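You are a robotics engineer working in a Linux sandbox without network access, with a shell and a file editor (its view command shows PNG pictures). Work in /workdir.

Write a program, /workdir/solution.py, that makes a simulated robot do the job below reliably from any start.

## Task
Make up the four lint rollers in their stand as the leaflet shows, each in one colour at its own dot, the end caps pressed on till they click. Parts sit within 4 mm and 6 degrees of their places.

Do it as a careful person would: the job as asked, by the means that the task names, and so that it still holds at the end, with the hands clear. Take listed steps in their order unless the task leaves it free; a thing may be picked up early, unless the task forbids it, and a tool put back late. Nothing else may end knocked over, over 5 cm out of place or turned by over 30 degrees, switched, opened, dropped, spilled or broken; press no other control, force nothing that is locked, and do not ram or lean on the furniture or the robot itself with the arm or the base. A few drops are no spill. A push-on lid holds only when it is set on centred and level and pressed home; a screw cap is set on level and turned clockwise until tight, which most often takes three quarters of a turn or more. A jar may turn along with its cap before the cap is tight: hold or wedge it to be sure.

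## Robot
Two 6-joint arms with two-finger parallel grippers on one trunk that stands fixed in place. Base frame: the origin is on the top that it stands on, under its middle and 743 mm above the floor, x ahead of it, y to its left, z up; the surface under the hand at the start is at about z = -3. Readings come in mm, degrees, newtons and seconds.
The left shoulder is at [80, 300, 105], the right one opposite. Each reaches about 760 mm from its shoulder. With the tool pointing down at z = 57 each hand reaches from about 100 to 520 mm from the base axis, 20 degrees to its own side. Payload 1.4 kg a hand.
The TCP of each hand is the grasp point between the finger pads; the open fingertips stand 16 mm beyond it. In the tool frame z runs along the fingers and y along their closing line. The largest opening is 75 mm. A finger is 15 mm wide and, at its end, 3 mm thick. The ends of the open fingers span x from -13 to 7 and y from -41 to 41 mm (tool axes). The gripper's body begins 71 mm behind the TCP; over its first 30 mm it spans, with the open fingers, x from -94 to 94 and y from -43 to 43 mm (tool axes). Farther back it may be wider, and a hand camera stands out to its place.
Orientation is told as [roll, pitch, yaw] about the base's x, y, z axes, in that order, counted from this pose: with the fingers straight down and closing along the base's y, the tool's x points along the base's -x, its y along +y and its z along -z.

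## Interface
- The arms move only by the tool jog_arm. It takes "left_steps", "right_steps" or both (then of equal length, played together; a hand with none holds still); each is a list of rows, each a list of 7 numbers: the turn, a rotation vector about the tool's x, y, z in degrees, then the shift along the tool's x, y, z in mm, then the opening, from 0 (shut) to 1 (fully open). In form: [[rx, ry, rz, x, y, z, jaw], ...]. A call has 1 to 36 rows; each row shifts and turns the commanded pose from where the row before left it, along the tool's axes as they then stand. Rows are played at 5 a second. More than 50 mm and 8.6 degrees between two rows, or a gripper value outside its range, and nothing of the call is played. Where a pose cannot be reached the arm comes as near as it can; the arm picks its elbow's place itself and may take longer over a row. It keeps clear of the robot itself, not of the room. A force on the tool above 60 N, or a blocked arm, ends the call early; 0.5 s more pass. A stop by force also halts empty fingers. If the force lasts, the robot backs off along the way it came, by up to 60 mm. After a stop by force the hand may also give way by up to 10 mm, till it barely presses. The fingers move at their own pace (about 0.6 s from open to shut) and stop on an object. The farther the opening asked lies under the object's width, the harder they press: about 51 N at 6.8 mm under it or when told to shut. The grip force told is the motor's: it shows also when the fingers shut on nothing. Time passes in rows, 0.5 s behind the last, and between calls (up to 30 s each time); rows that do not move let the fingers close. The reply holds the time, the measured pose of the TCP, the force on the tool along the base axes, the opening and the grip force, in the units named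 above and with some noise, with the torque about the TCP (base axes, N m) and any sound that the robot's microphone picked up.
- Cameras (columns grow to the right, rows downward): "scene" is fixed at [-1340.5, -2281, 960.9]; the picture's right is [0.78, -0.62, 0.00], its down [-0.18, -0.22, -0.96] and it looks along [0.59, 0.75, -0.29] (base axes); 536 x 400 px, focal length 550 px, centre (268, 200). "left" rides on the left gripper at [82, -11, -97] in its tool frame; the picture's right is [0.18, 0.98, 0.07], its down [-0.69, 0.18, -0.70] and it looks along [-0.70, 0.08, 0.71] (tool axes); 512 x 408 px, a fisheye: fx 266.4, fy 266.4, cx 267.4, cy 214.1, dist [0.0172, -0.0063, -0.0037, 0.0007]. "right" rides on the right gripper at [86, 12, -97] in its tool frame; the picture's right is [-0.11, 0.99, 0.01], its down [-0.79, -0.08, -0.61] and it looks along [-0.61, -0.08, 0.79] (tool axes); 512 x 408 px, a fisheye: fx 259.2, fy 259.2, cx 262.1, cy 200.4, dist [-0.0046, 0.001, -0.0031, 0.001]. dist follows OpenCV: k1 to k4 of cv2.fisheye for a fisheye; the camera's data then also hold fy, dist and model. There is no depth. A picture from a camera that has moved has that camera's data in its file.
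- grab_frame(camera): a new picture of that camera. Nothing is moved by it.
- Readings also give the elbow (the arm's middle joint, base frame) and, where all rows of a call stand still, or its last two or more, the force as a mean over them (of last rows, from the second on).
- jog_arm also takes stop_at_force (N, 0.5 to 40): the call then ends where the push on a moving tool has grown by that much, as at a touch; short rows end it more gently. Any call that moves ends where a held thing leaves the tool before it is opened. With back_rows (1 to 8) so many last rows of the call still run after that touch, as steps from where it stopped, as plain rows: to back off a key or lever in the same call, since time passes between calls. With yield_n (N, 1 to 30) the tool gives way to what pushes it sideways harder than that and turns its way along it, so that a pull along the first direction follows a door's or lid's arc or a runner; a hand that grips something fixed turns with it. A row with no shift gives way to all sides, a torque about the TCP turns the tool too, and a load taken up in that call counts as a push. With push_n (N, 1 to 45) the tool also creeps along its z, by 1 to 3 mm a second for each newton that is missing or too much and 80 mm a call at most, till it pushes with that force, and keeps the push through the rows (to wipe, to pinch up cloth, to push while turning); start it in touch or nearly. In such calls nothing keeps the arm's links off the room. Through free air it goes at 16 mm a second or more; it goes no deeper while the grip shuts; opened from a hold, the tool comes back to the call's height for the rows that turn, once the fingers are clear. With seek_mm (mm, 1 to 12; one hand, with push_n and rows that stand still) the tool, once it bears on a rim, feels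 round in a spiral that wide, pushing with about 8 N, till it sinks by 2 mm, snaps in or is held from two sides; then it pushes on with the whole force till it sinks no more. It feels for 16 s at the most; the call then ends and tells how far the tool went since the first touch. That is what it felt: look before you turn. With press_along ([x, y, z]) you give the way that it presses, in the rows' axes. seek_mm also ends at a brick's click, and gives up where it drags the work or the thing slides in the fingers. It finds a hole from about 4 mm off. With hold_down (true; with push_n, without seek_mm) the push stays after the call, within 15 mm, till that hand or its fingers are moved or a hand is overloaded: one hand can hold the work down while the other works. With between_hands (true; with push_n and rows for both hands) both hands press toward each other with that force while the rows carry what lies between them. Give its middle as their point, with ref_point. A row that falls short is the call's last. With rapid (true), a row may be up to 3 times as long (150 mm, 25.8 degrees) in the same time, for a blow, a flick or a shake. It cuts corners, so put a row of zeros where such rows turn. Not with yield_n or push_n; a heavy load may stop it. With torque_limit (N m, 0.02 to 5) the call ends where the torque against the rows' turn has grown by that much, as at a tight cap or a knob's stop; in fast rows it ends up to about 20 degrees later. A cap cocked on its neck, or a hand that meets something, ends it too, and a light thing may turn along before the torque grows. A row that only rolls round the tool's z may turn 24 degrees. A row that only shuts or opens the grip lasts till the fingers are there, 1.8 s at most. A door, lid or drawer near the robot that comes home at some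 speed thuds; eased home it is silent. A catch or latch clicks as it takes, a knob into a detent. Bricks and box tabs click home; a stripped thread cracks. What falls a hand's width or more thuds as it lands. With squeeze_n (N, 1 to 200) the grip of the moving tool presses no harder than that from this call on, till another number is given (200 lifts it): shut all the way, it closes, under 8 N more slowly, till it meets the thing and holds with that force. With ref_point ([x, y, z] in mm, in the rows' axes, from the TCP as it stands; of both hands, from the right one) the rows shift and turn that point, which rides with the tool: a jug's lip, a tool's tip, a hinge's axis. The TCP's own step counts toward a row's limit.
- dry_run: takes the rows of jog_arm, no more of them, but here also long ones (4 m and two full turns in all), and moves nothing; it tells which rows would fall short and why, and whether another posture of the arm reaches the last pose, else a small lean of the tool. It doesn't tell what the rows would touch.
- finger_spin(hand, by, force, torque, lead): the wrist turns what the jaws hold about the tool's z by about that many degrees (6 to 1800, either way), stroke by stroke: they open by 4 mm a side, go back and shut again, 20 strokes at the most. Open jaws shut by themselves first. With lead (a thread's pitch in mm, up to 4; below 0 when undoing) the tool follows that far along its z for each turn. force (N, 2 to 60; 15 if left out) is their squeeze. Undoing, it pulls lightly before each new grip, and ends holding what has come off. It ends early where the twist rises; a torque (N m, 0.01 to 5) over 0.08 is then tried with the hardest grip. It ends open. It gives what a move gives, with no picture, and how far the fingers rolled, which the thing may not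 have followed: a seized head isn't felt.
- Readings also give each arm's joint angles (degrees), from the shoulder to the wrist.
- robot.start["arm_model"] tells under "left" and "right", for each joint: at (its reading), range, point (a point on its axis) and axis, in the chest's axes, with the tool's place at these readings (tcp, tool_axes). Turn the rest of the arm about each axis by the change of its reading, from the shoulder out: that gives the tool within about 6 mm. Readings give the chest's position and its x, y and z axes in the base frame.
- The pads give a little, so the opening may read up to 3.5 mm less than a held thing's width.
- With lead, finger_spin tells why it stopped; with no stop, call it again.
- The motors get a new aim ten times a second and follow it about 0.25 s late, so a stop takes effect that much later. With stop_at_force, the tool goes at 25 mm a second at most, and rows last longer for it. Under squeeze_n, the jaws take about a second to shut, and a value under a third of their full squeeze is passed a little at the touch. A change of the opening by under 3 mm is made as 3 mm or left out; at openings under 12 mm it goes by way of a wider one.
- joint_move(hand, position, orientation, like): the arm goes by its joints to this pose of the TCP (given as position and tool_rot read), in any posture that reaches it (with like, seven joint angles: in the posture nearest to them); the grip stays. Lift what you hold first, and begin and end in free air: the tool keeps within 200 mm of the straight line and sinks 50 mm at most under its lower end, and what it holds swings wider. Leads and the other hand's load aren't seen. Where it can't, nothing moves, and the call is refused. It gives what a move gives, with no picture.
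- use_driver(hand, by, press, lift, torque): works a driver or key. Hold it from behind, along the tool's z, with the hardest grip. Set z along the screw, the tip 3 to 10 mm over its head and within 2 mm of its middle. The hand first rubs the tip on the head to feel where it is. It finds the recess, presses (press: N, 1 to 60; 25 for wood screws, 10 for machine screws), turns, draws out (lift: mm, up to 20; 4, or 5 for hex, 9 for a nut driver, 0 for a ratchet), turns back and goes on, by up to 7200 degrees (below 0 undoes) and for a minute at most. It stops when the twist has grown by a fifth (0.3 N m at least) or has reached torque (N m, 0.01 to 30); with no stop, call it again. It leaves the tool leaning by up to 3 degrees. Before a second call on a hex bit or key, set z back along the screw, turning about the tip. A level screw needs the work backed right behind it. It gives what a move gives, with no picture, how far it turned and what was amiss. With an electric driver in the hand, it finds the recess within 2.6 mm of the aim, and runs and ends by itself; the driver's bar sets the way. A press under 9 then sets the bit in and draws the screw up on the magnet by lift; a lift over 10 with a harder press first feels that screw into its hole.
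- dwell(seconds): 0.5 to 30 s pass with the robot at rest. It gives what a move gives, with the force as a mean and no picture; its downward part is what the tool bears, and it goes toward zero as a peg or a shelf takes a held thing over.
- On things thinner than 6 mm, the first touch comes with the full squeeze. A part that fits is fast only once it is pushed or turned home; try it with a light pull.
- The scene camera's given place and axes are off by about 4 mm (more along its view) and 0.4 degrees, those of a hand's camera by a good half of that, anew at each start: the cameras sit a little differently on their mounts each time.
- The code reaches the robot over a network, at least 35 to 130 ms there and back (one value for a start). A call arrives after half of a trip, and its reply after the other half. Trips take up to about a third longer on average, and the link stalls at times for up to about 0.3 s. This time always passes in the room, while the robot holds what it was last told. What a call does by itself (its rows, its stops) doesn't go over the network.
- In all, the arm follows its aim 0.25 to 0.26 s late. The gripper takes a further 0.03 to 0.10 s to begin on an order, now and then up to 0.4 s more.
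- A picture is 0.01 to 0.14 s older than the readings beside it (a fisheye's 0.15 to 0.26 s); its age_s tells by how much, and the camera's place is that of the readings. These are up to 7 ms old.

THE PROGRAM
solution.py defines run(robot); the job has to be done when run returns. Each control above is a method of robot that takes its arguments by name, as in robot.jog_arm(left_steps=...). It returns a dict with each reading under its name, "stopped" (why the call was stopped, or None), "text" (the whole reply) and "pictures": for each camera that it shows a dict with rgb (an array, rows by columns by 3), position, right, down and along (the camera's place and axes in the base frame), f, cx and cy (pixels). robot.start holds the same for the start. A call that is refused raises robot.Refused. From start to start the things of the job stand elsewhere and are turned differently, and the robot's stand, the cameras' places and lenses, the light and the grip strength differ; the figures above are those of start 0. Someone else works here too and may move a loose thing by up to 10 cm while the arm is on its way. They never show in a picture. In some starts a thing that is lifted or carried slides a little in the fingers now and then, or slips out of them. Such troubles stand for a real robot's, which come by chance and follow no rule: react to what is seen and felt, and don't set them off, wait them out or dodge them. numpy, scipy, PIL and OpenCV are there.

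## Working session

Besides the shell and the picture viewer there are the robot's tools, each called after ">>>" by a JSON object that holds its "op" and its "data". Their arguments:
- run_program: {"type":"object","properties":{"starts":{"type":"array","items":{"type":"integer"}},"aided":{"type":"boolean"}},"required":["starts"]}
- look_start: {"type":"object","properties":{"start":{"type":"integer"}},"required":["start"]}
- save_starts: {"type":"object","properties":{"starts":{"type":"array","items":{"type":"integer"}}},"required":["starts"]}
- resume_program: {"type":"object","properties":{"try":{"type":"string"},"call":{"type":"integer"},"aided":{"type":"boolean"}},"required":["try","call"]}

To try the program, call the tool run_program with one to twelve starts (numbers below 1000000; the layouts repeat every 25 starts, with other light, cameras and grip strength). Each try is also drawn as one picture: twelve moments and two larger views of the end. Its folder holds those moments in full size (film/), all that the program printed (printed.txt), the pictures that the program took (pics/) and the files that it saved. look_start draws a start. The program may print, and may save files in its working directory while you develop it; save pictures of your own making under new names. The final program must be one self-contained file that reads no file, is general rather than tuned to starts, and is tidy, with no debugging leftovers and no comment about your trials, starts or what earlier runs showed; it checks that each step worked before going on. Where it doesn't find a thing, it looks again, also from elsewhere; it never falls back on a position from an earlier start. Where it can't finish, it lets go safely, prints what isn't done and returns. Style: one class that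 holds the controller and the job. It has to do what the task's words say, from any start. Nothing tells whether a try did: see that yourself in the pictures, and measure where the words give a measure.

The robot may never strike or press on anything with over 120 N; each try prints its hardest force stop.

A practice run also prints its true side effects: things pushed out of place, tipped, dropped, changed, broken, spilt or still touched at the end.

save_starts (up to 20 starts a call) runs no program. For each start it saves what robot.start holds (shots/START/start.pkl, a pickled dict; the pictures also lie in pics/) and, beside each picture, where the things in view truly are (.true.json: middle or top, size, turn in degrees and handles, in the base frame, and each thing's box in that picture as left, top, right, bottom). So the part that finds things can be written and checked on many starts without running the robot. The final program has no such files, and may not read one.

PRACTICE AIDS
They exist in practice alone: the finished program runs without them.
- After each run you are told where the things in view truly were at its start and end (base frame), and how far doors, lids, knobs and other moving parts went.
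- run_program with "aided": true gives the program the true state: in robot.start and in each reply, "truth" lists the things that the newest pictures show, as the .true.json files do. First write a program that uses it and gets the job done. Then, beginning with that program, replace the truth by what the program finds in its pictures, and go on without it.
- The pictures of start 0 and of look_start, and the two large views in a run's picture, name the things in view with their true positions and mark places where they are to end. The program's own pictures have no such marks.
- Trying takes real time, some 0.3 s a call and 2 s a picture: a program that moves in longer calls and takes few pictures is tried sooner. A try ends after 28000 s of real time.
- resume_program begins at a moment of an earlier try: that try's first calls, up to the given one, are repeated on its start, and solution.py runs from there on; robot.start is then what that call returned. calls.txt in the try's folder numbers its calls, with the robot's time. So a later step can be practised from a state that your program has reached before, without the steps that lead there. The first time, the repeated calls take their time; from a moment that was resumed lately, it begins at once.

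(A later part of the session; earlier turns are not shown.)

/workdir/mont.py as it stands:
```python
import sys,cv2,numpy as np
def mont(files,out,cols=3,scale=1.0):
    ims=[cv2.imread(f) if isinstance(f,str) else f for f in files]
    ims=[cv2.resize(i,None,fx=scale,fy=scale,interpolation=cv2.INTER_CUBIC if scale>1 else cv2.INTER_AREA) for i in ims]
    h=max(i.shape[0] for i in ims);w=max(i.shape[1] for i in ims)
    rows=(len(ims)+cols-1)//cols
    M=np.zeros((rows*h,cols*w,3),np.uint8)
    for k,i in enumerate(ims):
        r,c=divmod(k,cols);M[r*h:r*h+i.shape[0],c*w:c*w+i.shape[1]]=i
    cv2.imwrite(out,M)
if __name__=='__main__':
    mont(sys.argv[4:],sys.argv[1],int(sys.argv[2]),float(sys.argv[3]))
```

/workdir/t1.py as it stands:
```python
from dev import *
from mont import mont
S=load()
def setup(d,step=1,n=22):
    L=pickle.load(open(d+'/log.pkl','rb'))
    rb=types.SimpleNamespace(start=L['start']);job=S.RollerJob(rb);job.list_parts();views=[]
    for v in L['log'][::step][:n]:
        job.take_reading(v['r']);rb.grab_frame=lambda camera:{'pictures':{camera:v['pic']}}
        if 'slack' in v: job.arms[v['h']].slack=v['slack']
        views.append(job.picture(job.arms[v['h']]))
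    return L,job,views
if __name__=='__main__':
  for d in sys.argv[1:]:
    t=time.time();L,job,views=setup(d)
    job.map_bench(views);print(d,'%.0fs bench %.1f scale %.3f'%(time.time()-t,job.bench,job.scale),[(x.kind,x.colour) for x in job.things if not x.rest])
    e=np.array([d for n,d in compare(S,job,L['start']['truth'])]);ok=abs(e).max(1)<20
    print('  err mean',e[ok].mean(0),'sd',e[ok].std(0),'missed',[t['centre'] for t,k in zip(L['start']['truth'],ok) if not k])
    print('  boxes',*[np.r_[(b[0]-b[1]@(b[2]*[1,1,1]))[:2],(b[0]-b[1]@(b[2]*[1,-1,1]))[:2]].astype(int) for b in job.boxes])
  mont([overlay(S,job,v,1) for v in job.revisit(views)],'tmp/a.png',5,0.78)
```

>>> {"op": "run_program", "data": {"starts": [0,5,7,8,10,13], "aided": true}}

```text
start 0: the program crashed; ended at 3 s after 3 calls; force stops 0; side effects: none; picture: runs/013_start0/film.png
truly, at the start (base frame, mm): roller stand middle [207.0, -141.0, 19.0], turned -95.0 degrees; orange roller handle middle [309.0, -474.0, 24.0], turned -83.0 degrees; orange guard ring middle [286.0, -288.0, 3.0], turned -103.0 degrees; roller core middle [160.0, 175.0, 50.0], turned -33.0 degrees; sticky refill middle [407.0, 65.0, 50.0], turned -91.0 degrees; blue roller handle middle [295.0, -365.0, 24.0], turned -83.0 degrees; blue guard ring middle [304.0, -89.0, 3.0], turned -88.0 degrees; roller core middle [45.0, -92.0, 50.0], turned -146.0 degrees; sticky refill middle [330.0, 124.0, 50.0], turned -27.0 degrees; green roller handle middle [317.0, -530.0, 24.0], turned -82.0 degrees; green guard ring middle [329.0, -20.0, 3.0], turned -76.0 degrees; roller core middle [348.0, 273.0, 50.0], turned -107.0 degrees; sticky refill middle [560.0, 207.0, 50.0], turned 123.0 degrees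; red roller handle middle [302.0, -420.0, 24.0], turned -83.0 degrees; red guard ring middle [339.0, -188.0, 3.0], turned 18.0 degrees; roller core middle [268.0, 118.0, 50.0], turned -21.0 degrees
truly, at the end (base frame, mm): roller stand middle [207.0, -141.0, 19.0], turned -95.0 degrees; orange roller handle middle [309.0, -474.0, 24.0], turned -83.0 degrees; orange guard ring middle [286.0, -288.0, 3.0], turned -103.0 degrees; roller core middle [160.0, 175.0, 50.0], turned -33.0 degrees; sticky refill middle [407.0, 65.0, 50.0], turned -91.0 degrees; blue roller handle middle [295.0, -365.0, 24.0], turned -83.0 degrees; blue guard ring middle [304.0, -89.0, 3.0], turned -88.0 degrees; roller core middle [45.0, -92.0, 50.0], turned -146.0 degrees; sticky refill middle [330.0, 124.0, 50.0], turned -27.0 degrees; green roller handle middle [317.0, -530.0, 24.0], turned -82.0 degrees; green guard ring middle [329.0, -20.0, 3.0], turned -76.0 degrees; roller core middle [348.0, 273.0, 50.0], turned -107.0 degrees; sticky refill middle [560.0, 207.0, 50.0], turned 123.0 degrees; red roller handle middle [302.0, -420.0, 24.0], turned -83.0 degrees; red guard ring middle [339.0, -188.0, 3.0], turned 18.0 degrees; roller core middle [268.0, 118.0, 50.0], turned -21.0 degrees
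Traceback (most recent call last):
  File "solution.py", line 1250, in run
    try: j.survey()
         ~~~~~~~~^^
  File "solution.py", line 1224, in survey
    self.travel(arm, joint_angles(arm.hand, p, tool_axes(swing + twist * SIDE[arm.hand], tilt)))
    ~~~~~~~~~~~^^^^^^^^^^^^^^^^^^^^^^^^^^^^^^^^^^^^^^^^^^^^^^^^^^^^^^^^^^^^^^^^^^^^^^^^^^^^^^^^^
  File "solution.py", line 1150, in travel
    self.drive(arm, a + (b - a) * eased(rows)[:, None])
    ~~~~~~~~~~^^^^^^^^^^^^^^^^^^^^^^^^^^^^^^^^^^^^^^^^^
  File "solution.py", line 1248, in drive
    super().drive(arm,path,learn);c=arm_chain(arm.hand,path[-1]);print(arm.hand,len(path),'err',s.posture(arm)-path[-1],'way',arm.way,'tcp',s.pose(arm)[0]-c.p,file=f)
                                                                                                                              ^^^^^^^
AttributeError: 'types.SimpleNamespace' object has no attribute 'way'

start 5: the program crashed; ended at 4 s after 3 calls; force stops 0; side effects: none; picture: runs/013_start5/film.png
truly, at the start (base frame, mm): roller stand middle [260.0, -114.0, 15.0], turned -90.0 degrees; orange roller handle middle [274.0, -436.0, 20.0], turned -98.0 degrees; orange guard ring middle [355.0, -211.0, 1.0], turned 30.0 degrees; roller core middle [306.0, 292.0, 43.0], turned 123.0 degrees; sticky refill middle [584.0, 199.0, 43.0], turned -175.0 degrees; blue roller handle middle [288.0, -340.0, 20.0], turned -98.0 degrees; blue guard ring middle [377.0, -58.0, 1.0], turned -132.0 degrees; roller core middle [439.0, 339.0, 43.0], turned -80.0 degrees; sticky refill middle [385.0, 239.0, 43.0], turned 39.0 degrees; green roller handle middle [267.0, -487.0, 20.0], turned -98.0 degrees; green guard ring middle [485.0, 255.0, 1.0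], turned 164.0 degrees; roller core middle [133.0, 2.0, 43.0], turned -151.0 degrees; sticky refill middle [445.0, 132.0, 43.0], turned -17.0 degrees; red roller handle middle [281.0, -388.0, 20.0], turned -98.0 degrees; red guard ring middle [381.0, -140.0, 1.0], turned -87.0 degrees; roller core middle [196.0, 123.0, 43.0], turned -22.0 degrees
truly, at the end (base frame, mm): roller stand middle [260.0, -114.0, 15.0], turned -90.0 degrees; orange roller handle middle [274.0, -436.0, 20.0], turned -98.0 degrees; orange guard ring middle [355.0, -211.0, 1.0], turned 30.0 degrees; roller core middle [306.0, 292.0, 43.0], turned 123.0 degrees; sticky refill middle [584.0, 199.0, 43.0], turned -175.0 degrees; blue roller handle middle [288.0, -340.0, 20.0], turned -98.0 degrees; blue guard ring middle [377.0, -58.0, 1.0], turned -132.0 degrees; roller core middle [439.0, 339.0, 43.0], turned -80.0 degrees; sticky refill middle [385.0, 239.0, 43.0], turned 39.0 degrees; green roller handle middle [267.0, -487.0, 20.0], turned -98.0 degrees; green guard ring middle [485.0, 255.0, 1.0], turned 164.0 degrees; roller core middle [133.0, 2.0, 43.0], turned -151.0 degrees; sticky refill middle [445.0, 132.0, 43.0], turned -17.0 degrees; red roller handle middle [281.0, -388.0, 20.0], turned -98.0 degrees; red guard ring middle [381.0, -140.0, 1.0], turned -87.0 degrees; roller core middle [196.0, 123.0, 43.0], turned -22.0 degrees
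Traceback (most recent call last):
  File "solution.py", line 1250, in run
    try: j.survey()
         ~~~~~~~~^^
  File "solution.py", line 1224, in survey
    self.travel(arm, joint_angles(arm.hand, p, tool_axes(swing + twist * SIDE[arm.hand], tilt)))
    ~~~~~~~~~~~^^^^^^^^^^^^^^^^^^^^^^^^^^^^^^^^^^^^^^^^^^^^^^^^^^^^^^^^^^^^^^^^^^^^^^^^^^^^^^^^^
  File "solution.py", line 1150, in travel
    self.drive(arm, a + (b - a) * eased(rows)[:, None])
    ~~~~~~~~~~^^^^^^^^^^^^^^^^^^^^^^^^^^^^^^^^^^^^^^^^^
  File "solution.py", line 1248, in drive
    super().drive(arm,path,learn);c=arm_chain(arm.hand,path[-1]);print(arm.hand,len(path),'err',s.posture(arm)-path[-1],'way',arm.way,'tcp',s.pose(arm)[0]-c.p,file=f)
                                                                                                                              ^^^^^^^
AttributeError: 'types.SimpleNamespace' object has no attribute 'way'

start 7: the program crashed; ended at 3 s after 3 calls; force stops 0; side effects: none; picture: runs/013_start7/film.png
truly, at the start (base frame, mm): roller stand middle [199.0, -76.0, 12.0], turned 124.0 degrees; orange roller handle middle [396.0, -379.0, 16.0], turned -80.0 degrees; orange guard ring middle [388.0, -200.0, -2.0], turned -70.0 degrees; roller core middle [156.0, 161.0, 39.0], turned -86.0 degrees; sticky refill middle [368.0, 47.0, 39.0], turned 53.0 degrees; blue roller handle middle [380.0, -285.0, 16.0], turned -80.0 degrees; blue guard ring middle [376.0, -50.0, -2.0], turned -101.0 degrees; roller core middle [274.0, 285.0, 39.0], turned -37.0 degrees; sticky refill middle [593.0, 188.0, 39.0], turned 165.0 degrees; green roller handle middle [404.0, -425.0, 16.0], turned -80.0 degrees; green guard ring middle [304.0, 158.0, -2.0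], turned -30.0 degrees; roller core middle [141.0, 230.0, 39.0], turned 4.0 degrees; sticky refill middle [476.0, 193.0, 39.0], turned -65.0 degrees; red roller handle middle [388.0, -332.0, 16.0], turned -80.0 degrees; red guard ring middle [394.0, -132.0, -2.0], turned 65.0 degrees; roller core middle [514.0, 277.0, 39.0], turned 66.0 degrees
truly, at the end (base frame, mm): roller stand middle [199.0, -76.0, 12.0], turned 124.0 degrees; orange roller handle middle [396.0, -379.0, 16.0], turned -80.0 degrees; orange guard ring middle [388.0, -200.0, -2.0], turned -70.0 degrees; roller core middle [156.0, 161.0, 39.0], turned -86.0 degrees; sticky refill middle [368.0, 47.0, 39.0], turned 53.0 degrees; blue roller handle middle [380.0, -285.0, 16.0], turned -80.0 degrees; blue guard ring middle [376.0, -50.0, -2.0], turned -101.0 degrees; roller core middle [274.0, 285.0, 39.0], turned -37.0 degrees; sticky refill middle [593.0, 188.0, 39.0], turned 165.0 degrees; green roller handle middle [404.0, -425.0, 16.0], turned -80.0 degrees; green guard ring middle [304.0, 158.0, -2.0], turned -30.0 degrees; roller core middle [141.0, 230.0, 39.0], turned 4.0 degrees; sticky refill middle [476.0, 193.0, 39.0], turned -65.0 degrees; red roller handle middle [388.0, -332.0, 16.0], turned -80.0 degrees; red guard ring middle [394.0, -132.0, -2.0], turned 65.0 degrees; roller core middle [514.0, 277.0, 39.0], turned 66.0 degrees
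Traceback (most recent call last):
  File "solution.py", line 1250, in run
    try: j.survey()
         ~~~~~~~~^^
  File "solution.py", line 1224, in survey
    self.travel(arm, joint_angles(arm.hand, p, tool_axes(swing + twist * SIDE[arm.hand], tilt)))
    ~~~~~~~~~~~^^^^^^^^^^^^^^^^^^^^^^^^^^^^^^^^^^^^^^^^^^^^^^^^^^^^^^^^^^^^^^^^^^^^^^^^^^^^^^^^^
  File "solution.py", line 1150, in travel
    self.drive(arm, a + (b - a) * eased(rows)[:, None])
    ~~~~~~~~~~^^^^^^^^^^^^^^^^^^^^^^^^^^^^^^^^^^^^^^^^^
  File "solution.py", line 1248, in drive
    super().drive(arm,path,learn);c=arm_chain(arm.hand,path[-1]);print(arm.hand,len(path),'err',s.posture(arm)-path[-1],'way',arm.way,'tcp',s.pose(arm)[0]-c.p,file=f)
                                                                                                                              ^^^^^^^
AttributeError: 'types.SimpleNamespace' object has no attribute 'way'

start 8: the program crashed; ended at 4 s after 3 calls; force stops 0; side effects: none; picture: runs/013_start8/film.png
truly, at the start (base frame, mm): roller stand middle [279.0, -134.0, 17.0], turned -95.0 degrees; orange roller handle middle [282.0, -474.0, 21.0], turned -91.0 degrees; orange guard ring middle [359.0, -248.0, 1.0], turned -123.0 degrees; roller core middle [461.0, 64.0, 46.0], turned 95.0 degrees; blue roller handle middle [284.0, -368.0, 21.0], turned -91.0 degrees; blue guard ring middle [229.0, 112.0, 1.0], turned -37.0 degrees; roller core middle [446.0, 131.0, 46.0], turned 73.0 degrees; sticky refill middle [547.0, 202.0, 47.0], turned 74.0 degrees; green roller handle middle [281.0, -525.0, 21.0], turned -91.0 degrees; green guard ring middle [348.0, 131.0, 1.0], turned 36.0 degrees; roller core middle [389.0, -86.0, 46.0], turned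 -37.0 degrees; sticky refill middle [546.0, 99.0, 47.0], turned -110.0 degrees; red roller handle middle [283.0, -422.0, 21.0], turned -91.0 degrees; red guard ring middle [399.0, -184.0, 1.0], turned -102.0 degrees; roller core middle [286.0, 207.0, 46.0], turned 15.0 degrees; sticky refill middle [625.0, 95.0, 47.0], turned -63.0 degrees
truly, at the end (base frame, mm): roller stand middle [279.0, -134.0, 17.0], turned -95.0 degrees; orange roller handle middle [282.0, -474.0, 21.0], turned -91.0 degrees; orange guard ring middle [359.0, -248.0, 1.0], turned -123.0 degrees; roller core middle [461.0, 64.0, 46.0], turned 95.0 degrees; blue roller handle middle [284.0, -368.0, 21.0], turned -91.0 degrees; blue guard ring middle [229.0, 112.0, 1.0], turned -37.0 degrees; roller core middle [446.0, 131.0, 46.0], turned 73.0 degrees; sticky refill middle [547.0, 202.0, 47.0], turned 74.0 degrees; green roller handle middle [281.0, -525.0, 21.0], turned -91.0 degrees; green guard ring middle [348.0, 131.0, 1.0], turned 36.0 degrees; roller core middle [389.0, -86.0, 46.0], turned -37.0 degrees; sticky refill middle [546.0, 99.0, 47.0], turned -110.0 degrees; red roller handle middle [283.0, -422.0, 21.0], turned -91.0 degrees; red guard ring middle [399.0, -184.0, 1.0], turned -102.0 degrees; roller core middle [286.0, 207.0, 46.0], turned 15.0 degrees; sticky refill middle [625.0, 95.0, 47.0], turned -63.0 degrees
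Traceback (most recent call last):
  File "solution.py", line 1250, in run
    try: j.survey()
         ~~~~~~~~^^
  File "solution.py", line 1224, in survey
    self.travel(arm, joint_angles(arm.hand, p, tool_axes(swing + twist * SIDE[arm.hand], tilt)))
    ~~~~~~~~~~~^^^^^^^^^^^^^^^^^^^^^^^^^^^^^^^^^^^^^^^^^^^^^^^^^^^^^^^^^^^^^^^^^^^^^^^^^^^^^^^^^
  File "solution.py", line 1150, in travel
    self.drive(arm, a + (b - a) * eased(rows)[:, None])
    ~~~~~~~~~~^^^^^^^^^^^^^^^^^^^^^^^^^^^^^^^^^^^^^^^^^
  File "solution.py", line 1248, in drive
    super().drive(arm,path,learn);c=arm_chain(arm.hand,path[-1]);print(arm.hand,len(path),'err',s.posture(arm)-path[-1],'way',arm.way,'tcp',s.pose(arm)[0]-c.p,file=f)
                                                                                                                              ^^^^^^^
AttributeError: 'types.SimpleNamespace' object has no attribute 'way'

start 10: the program crashed; ended at 3 s after 3 calls; force stops 0; side effects: none; picture: runs/013_start10/film.png
truly, at the start (base frame, mm): roller stand middle [248.0, -102.0, 15.0], turned -91.0 degrees; orange roller handle middle [291.0, -426.0, 19.0], turned -84.0 degrees; orange guard ring middle [438.0, -146.0, 0.0], turned -70.0 degrees; roller core middle [342.0, 94.0, 44.0], turned 84.0 degrees; sticky refill middle [305.0, 210.0, 44.0], turned -175.0 degrees; blue roller handle middle [284.0, -324.0, 19.0], turned -84.0 degrees; blue guard ring middle [156.0, -198.0, 0.0], turned -170.0 degrees; roller core middle [217.0, 196.0, 44.0], turned 93.0 degrees; sticky refill middle [400.0, 183.0, 44.0], turned -111.0 degrees; green roller handle middle [285.0, -469.0, 19.0], turned -77.0 degrees; green guard ring middle [123.0, 5.0, 0.0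], turned -148.0 degrees; roller core middle [470.0, 122.0, 44.0], turned -140.0 degrees; sticky refill middle [569.0, 122.0, 44.0], turned 125.0 degrees; red roller handle middle [285.0, -375.0, 19.0], turned -84.0 degrees; red guard ring middle [261.0, 123.0, 0.0], turned -36.0 degrees; roller core middle [392.0, 294.0, 44.0], turned -162.0 degrees
truly, at the end (base frame, mm): roller stand middle [248.0, -102.0, 15.0], turned -91.0 degrees; orange roller handle middle [291.0, -426.0, 19.0], turned -84.0 degrees; orange guard ring middle [438.0, -146.0, 0.0], turned -70.0 degrees; roller core middle [342.0, 94.0, 44.0], turned 84.0 degrees; sticky refill middle [305.0, 210.0, 44.0], turned -175.0 degrees; blue roller handle middle [284.0, -324.0, 19.0], turned -84.0 degrees; blue guard ring middle [156.0, -198.0, 0.0], turned -170.0 degrees; roller core middle [217.0, 196.0, 44.0], turned 93.0 degrees; sticky refill middle [400.0, 183.0, 44.0], turned -111.0 degrees; green roller handle middle [285.0, -469.0, 19.0], turned -77.0 degrees; green guard ring middle [123.0, 5.0, 0.0], turned -148.0 degrees; roller core middle [470.0, 122.0, 44.0], turned -140.0 degrees; sticky refill middle [569.0, 122.0, 44.0], turned 125.0 degrees; red roller handle middle [285.0, -375.0, 19.0], turned -84.0 degrees; red guard ring middle [261.0, 123.0, 0.0], turned -36.0 degrees; roller core middle [392.0, 294.0, 44.0], turned -162.0 degrees
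Traceback (most recent call last):
  File "solution.py", line 1250, in run
    try: j.survey()
         ~~~~~~~~^^
  File "solution.py", line 1224, in survey
    self.travel(arm, joint_angles(arm.hand, p, tool_axes(swing + twist * SIDE[arm.hand], tilt)))
    ~~~~~~~~~~~^^^^^^^^^^^^^^^^^^^^^^^^^^^^^^^^^^^^^^^^^^^^^^^^^^^^^^^^^^^^^^^^^^^^^^^^^^^^^^^^^
  File "solution.py", line 1150, in travel
    self.drive(arm, a + (b - a) * eased(rows)[:, None])
    ~~~~~~~~~~^^^^^^^^^^^^^^^^^^^^^^^^^^^^^^^^^^^^^^^^^
  File "solution.py", line 1248, in drive
    super().drive(arm,path,learn);c=arm_chain(arm.hand,path[-1]);print(arm.hand,len(path),'err',s.posture(arm)-path[-1],'way',arm.way,'tcp',s.pose(arm)[0]-c.p,file=f)
                                                                                                                              ^^^^^^^
AttributeError: 'types.SimpleNamespace' object has no attribute 'way'

start 13: the program crashed; ended at 3 s after 3 calls; force stops 0; side effects: none; picture: runs/013_start13/film.png
truly, at the start (base frame, mm): roller stand middle [180.0, -80.0, 17.0], turned 118.0 degrees; orange roller handle middle [316.0, -437.0, 21.0], turned -88.0 degrees; orange guard ring middle [378.0, -234.0, 2.0], turned -72.0 degrees; roller core middle [427.0, 87.0, 46.0], turned 28.0 degrees; sticky refill middle [421.0, 272.0, 46.0], turned -23.0 degrees; blue roller handle middle [313.0, -336.0, 21.0], turned -88.0 degrees; blue guard ring middle [363.0, -88.0, 2.0], turned -87.0 degrees; roller core middle [315.0, 111.0, 46.0], turned 34.0 degrees; sticky refill middle [581.0, 206.0, 46.0], turned -179.0 degrees; green roller handle middle [318.0, -489.0, 21.0], turned -88.0 degrees; green guard ring middle [348.0, 22.0, 2.0],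 turned -53.0 degrees; roller core middle [251.0, 113.0, 46.0], turned 22.0 degrees; sticky refill middle [385.0, 199.0, 46.0], turned 175.0 degrees; red roller handle middle [314.0, -386.0, 21.0], turned -88.0 degrees; red guard ring middle [342.0, -159.0, 2.0], turned -110.0 degrees; roller core middle [259.0, 190.0, 46.0], turned -15.0 degrees
truly, at the end (base frame, mm): roller stand middle [180.0, -80.0, 17.0], turned 118.0 degrees; orange roller handle middle [316.0, -437.0, 21.0], turned -88.0 degrees; orange guard ring middle [378.0, -234.0, 2.0], turned -72.0 degrees; roller core middle [427.0, 87.0, 46.0], turned 28.0 degrees; sticky refill middle [421.0, 272.0, 46.0], turned -23.0 degrees; blue roller handle middle [313.0, -336.0, 21.0], turned -88.0 degrees; blue guard ring middle [363.0, -88.0, 2.0], turned -87.0 degrees; roller core middle [315.0, 111.0, 46.0], turned 34.0 degrees; sticky refill middle [581.0, 206.0, 46.0], turned -179.0 degrees; green roller handle middle [318.0, -489.0, 21.0], turned -88.0 degrees; green guard ring middle [348.0, 22.0, 2.0], turned -53.0 degrees; roller core middle [251.0, 113.0, 46.0], turned 22.0 degrees; sticky refill middle [385.0, 199.0, 46.0], turned 175.0 degrees; red roller handle middle [314.0, -386.0, 21.0], turned -88.0 degrees; red guard ring middle [342.0, -159.0, 2.0], turned -110.0 degrees; roller core middle [259.0, 190.0, 46.0], turned -15.0 degrees
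Traceback (most recent call last):
  File "solution.py", line 1250, in run
    try: j.survey()
         ~~~~~~~~^^
  File "solution.py", line 1224, in survey
    self.travel(arm, joint_angles(arm.hand, p, tool_axes(swing + twist * SIDE[arm.hand], tilt)))
    ~~~~~~~~~~~^^^^^^^^^^^^^^^^^^^^^^^^^^^^^^^^^^^^^^^^^^^^^^^^^^^^^^^^^^^^^^^^^^^^^^^^^^^^^^^^^
  File "solution.py", line 1150, in travel
    self.drive(arm, a + (b - a) * eased(rows)[:, None])
    ~~~~~~~~~~^^^^^^^^^^^^^^^^^^^^^^^^^^^^^^^^^^^^^^^^^
  File "solution.py", line 1248, in drive
    super().drive(arm,path,learn);c=arm_chain(arm.hand,path[-1]);print(arm.hand,len(path),'err',s.posture(arm)-path[-1],'way',arm.way,'tcp',s.pose(arm)[0]-c.p,file=f)
                                                                                                                              ^^^^^^^
AttributeError: 'types.SimpleNamespace' object has no attribute 'way'
```

```bash
cd /workdir && export OMP_NUM_THREADS=1; python t1.py runs/013_start*; tail -22 runs/013_start5/log.txt | cut -c1-110
```

```text
runs/013_start0 0s bench -3.0 scale 1.000 [('stand', None), ('ring', 'red'), ('ring', 'orange'), ('ring', 'green'), ('ring', 'blue'), ('cap', 'red'), ('cap', 'orange'), ('cap', 'green'), ('cap', 'blue'), ('handle', 'red'), ('handle', 'orange'), ('handle', 'green'), ('handle', 'blue'), ('core', 'grey'), ('core', 'grey'), ('core', 'grey'), ('core', 'grey'), ('refill', 'grey'), ('refill', 'grey'), ('refill', 'grey'), ('refill', 'grey')]
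  err mean [nan nan nan] sd [nan nan nan] missed [[207.0, -141.0, 19.0], [309.0, -474.0, 24.0], [286.0, -288.0, 3.0], [160.0, 175.0, 50.0], [407.0, 65.0, 50.0], [295.0, -365.0, 24.0], [304.0, -89.0, 3.0], [45.0, -92.0, 50.0], [330.0, 124.0, 50.0], [317.0, -530.0, 24.0], [329.0, -20.0, 3.0], [348.0, 273.0, 50.0], [560.0, 207.0, 50.0], [302.0, -420.0, 24.0], [339.0, -188.0, 3.0], [268.0, 118.0, 50.0]]
  boxes
runs/013_start10 0s bench -3.0 scale 1.000 [('stand', None), ('ring', 'red'), ('ring', 'orange'), ('ring', 'green'), ('ring', 'blue'), ('cap', 'red'), ('cap', 'orange'), ('cap', 'green'), ('cap', 'blue'), ('handle', 'red'), ('handle', 'orange'), ('handle', 'green'), ('handle', 'blue'), ('core', 'grey'), ('core', 'grey'), ('core', 'grey'), ('core', 'grey'), ('refill', 'grey'), ('refill', 'grey'), ('refill', 'grey'), ('refill', 'grey')]
  err mean [nan nan nan] sd [nan nan nan] missed [[248.0, -102.0, 15.0], [291.0, -426.0, 19.0], [438.0, -146.0, 0.0], [342.0, 94.0, 44.0], [305.0, 210.0, 44.0], [284.0, -324.0, 19.0], [156.0, -198.0, 0.0], [217.0, 196.0, 44.0], [400.0, 183.0, 44.0], [285.0, -469.0, 19.0], [123.0, 5.0, 0.0], [470.0, 122.0, 44.0], [569.0, 122.0, 44.0], [285.0, -375.0, 19.0], [261.0, 123.0, 0.0], [392.0, 294.0, 44.0]]
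  boxes
runs/013_start13 0s bench -3.0 scale 1.000 [('stand', None), ('ring', 'red'), ('ring', 'orange'), ('ring', 'green'), ('ring', 'blue'), ('cap', 'red'), ('cap', 'orange'), ('cap', 'green'), ('cap', 'blue'), ('handle', 'red'), ('handle', 'orange'), ('handle', 'green'), ('handle', 'blue'), ('core', 'grey'), ('core', 'grey'), ('core', 'grey'), ('core', 'grey'), ('refill', 'grey'), ('refill', 'grey'), ('refill', 'grey'), ('refill', 'grey')]
  err mean [nan nan nan] sd [nan nan nan] missed [[180.0, -80.0, 17.0], [316.0, -437.0, 21.0], [378.0, -234.0, 2.0], [427.0, 87.0, 46.0], [421.0, 272.0, 46.0], [313.0, -336.0, 21.0], [363.0, -88.0, 2.0], [315.0, 111.0, 46.0], [581.0, 206.0, 46.0], [318.0, -489.0, 21.0], [348.0, 22.0, 2.0], [251.0, 113.0, 46.0], [385.0, 199.0, 46.0], [314.0, -386.0, 21.0], [342.0, -159.0, 2.0], [259.0, 190.0, 46.0]]
  boxes
runs/013_start5 0s bench -3.0 scale 1.000 [('stand', None), ('ring', 'red'), ('ring', 'orange'), ('ring', 'green'), ('ring', 'blue'), ('cap', 'red'), ('cap', 'orange'), ('cap', 'green'), ('cap', 'blue'), ('handle', 'red'), ('handle', 'orange'), ('handle', 'green'), ('handle', 'blue'), ('core', 'grey'), ('core', 'grey'), ('core', 'grey'), ('core', 'grey'), ('refill', 'grey'), ('refill', 'grey'), ('refill', 'grey'), ('refill', 'grey')]
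  err mean [nan nan nan] sd [nan nan nan] missed [[260.0, -114.0, 15.0], [274.0, -436.0, 20.0], [355.0, -211.0, 1.0], [306.0, 292.0, 43.0], [584.0, 199.0, 43.0], [288.0, -340.0, 20.0], [377.0, -58.0, 1.0], [439.0, 339.0, 43.0], [385.0, 239.0, 43.0], [267.0, -487.0, 20.0], [485.0, 255.0, 1.0], [133.0, 2.0, 43.0], [445.0, 132.0, 43.0], [281.0, -388.0, 20.0], [381.0, -140.0, 1.0], [196.0, 123.0, 43.0]]
  boxes
runs/013_start7 0s bench -3.0 scale 1.000 [('stand', None), ('ring', 'red'), ('ring', 'orange'), ('ring', 'green'), ('ring', 'blue'), ('cap', 'red'), ('cap', 'orange'), ('cap', 'green'), ('cap', 'blue'), ('handle', 'red'), ('handle', 'orange'), ('handle', 'green'), ('handle', 'blue'), ('core', 'grey'), ('core', 'grey'), ('core', 'grey'), ('core', 'grey'), ('refill', 'grey'), ('refill', 'grey'), ('refill', 'grey'), ('refill', 'grey')]
  err mean [nan nan nan] sd [nan nan nan] missed [[199.0, -76.0, 12.0], [396.0, -379.0, 16.0], [388.0, -200.0, -2.0], [156.0, 161.0, 39.0], [368.0, 47.0, 39.0], [380.0, -285.0, 16.0], [376.0, -50.0, -2.0], [274.0, 285.0, 39.0], [593.0, 188.0, 39.0], [404.0, -425.0, 16.0], [304.0, 158.0, -2.0], [141.0, 230.0, 39.0], [476.0, 193.0, 39.0], [388.0, -332.0, 16.0], [394.0, -132.0, -2.0], [514.0, 277.0, 39.0]]
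  boxes
runs/013_start8 0s bench -3.0 scale 1.000 [('stand', None), ('ring', 'red'), ('ring', 'orange'), ('ring', 'green'), ('ring', 'blue'), ('cap', 'red'), ('cap', 'orange'), ('cap', 'green'), ('cap', 'blue'), ('handle', 'red'), ('handle', 'orange'), ('handle', 'green'), ('handle', 'blue'), ('core', 'grey'), ('core', 'grey'), ('core', 'grey'), ('core', 'grey'), ('refill', 'grey'), ('refill', 'grey'), ('refill', 'grey'), ('refill', 'grey')]
  err mean [nan nan nan] sd [nan nan nan] missed [[279.0, -134.0, 17.0], [282.0, -474.0, 21.0], [359.0, -248.0, 1.0], [461.0, 64.0, 46.0], [284.0, -368.0, 21.0], [229.0, 112.0, 1.0], [446.0, 131.0, 46.0], [547.0, 202.0, 47.0], [281.0, -525.0, 21.0], [348.0, 131.0, 1.0], [389.0, -86.0, 46.0], [546.0, 99.0, 47.0], [283.0, -422.0, 21.0], [399.0, -184.0, 1.0], [286.0, 207.0, 46.0], [625.0, 95.0, 47.0]]
  boxes/workdir/t1.py:17: RuntimeWarning: Mean of empty slice.
  print('  err mean',e[ok].mean(0),'sd',e[ok].std(0),'missed',[t['centre'] for t,k in zip(L['start']['truth'],ok) if not k])
numpy/_core/_methods.py:136: RuntimeWarning: invalid value encountered in divide
  ret = um.true_divide(
numpy/_core/_methods.py:222: RuntimeWarning: Degrees of freedom <= 0 for slice
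  ret = _var(a, axis=axis, dtype=dtype, out=out, ddof=ddof,
numpy/_core/_methods.py:180: RuntimeWarning: invalid value encountered in divide
  arrmean = um.true_divide(arrmean, div, out=arrmean,
numpy/_core/_methods.py:211: RuntimeWarning: invalid value encountered in divide
  ret = um.true_divide(
Traceback (most recent call last):
  File "/workdir/t1.py", line 19, in <module>
    mont([overlay(S,job,v,1) for v in job.revisit(views)],'tmp/a.png',5,0.78)
    ~~~~^^^^^^^^^^^^^^^^^^^^^^^^^^^^^^^^^^^^^^^^^^^^^^^^^^^^^^^^^^^^^^^^^^^^^
  File "/workdir/mont.py", line 5, in mont
    h=max(i.shape[0] for i in ims);w=max(i.shape[1] for i in ims)
ValueError: max() iterable argument is empty
```

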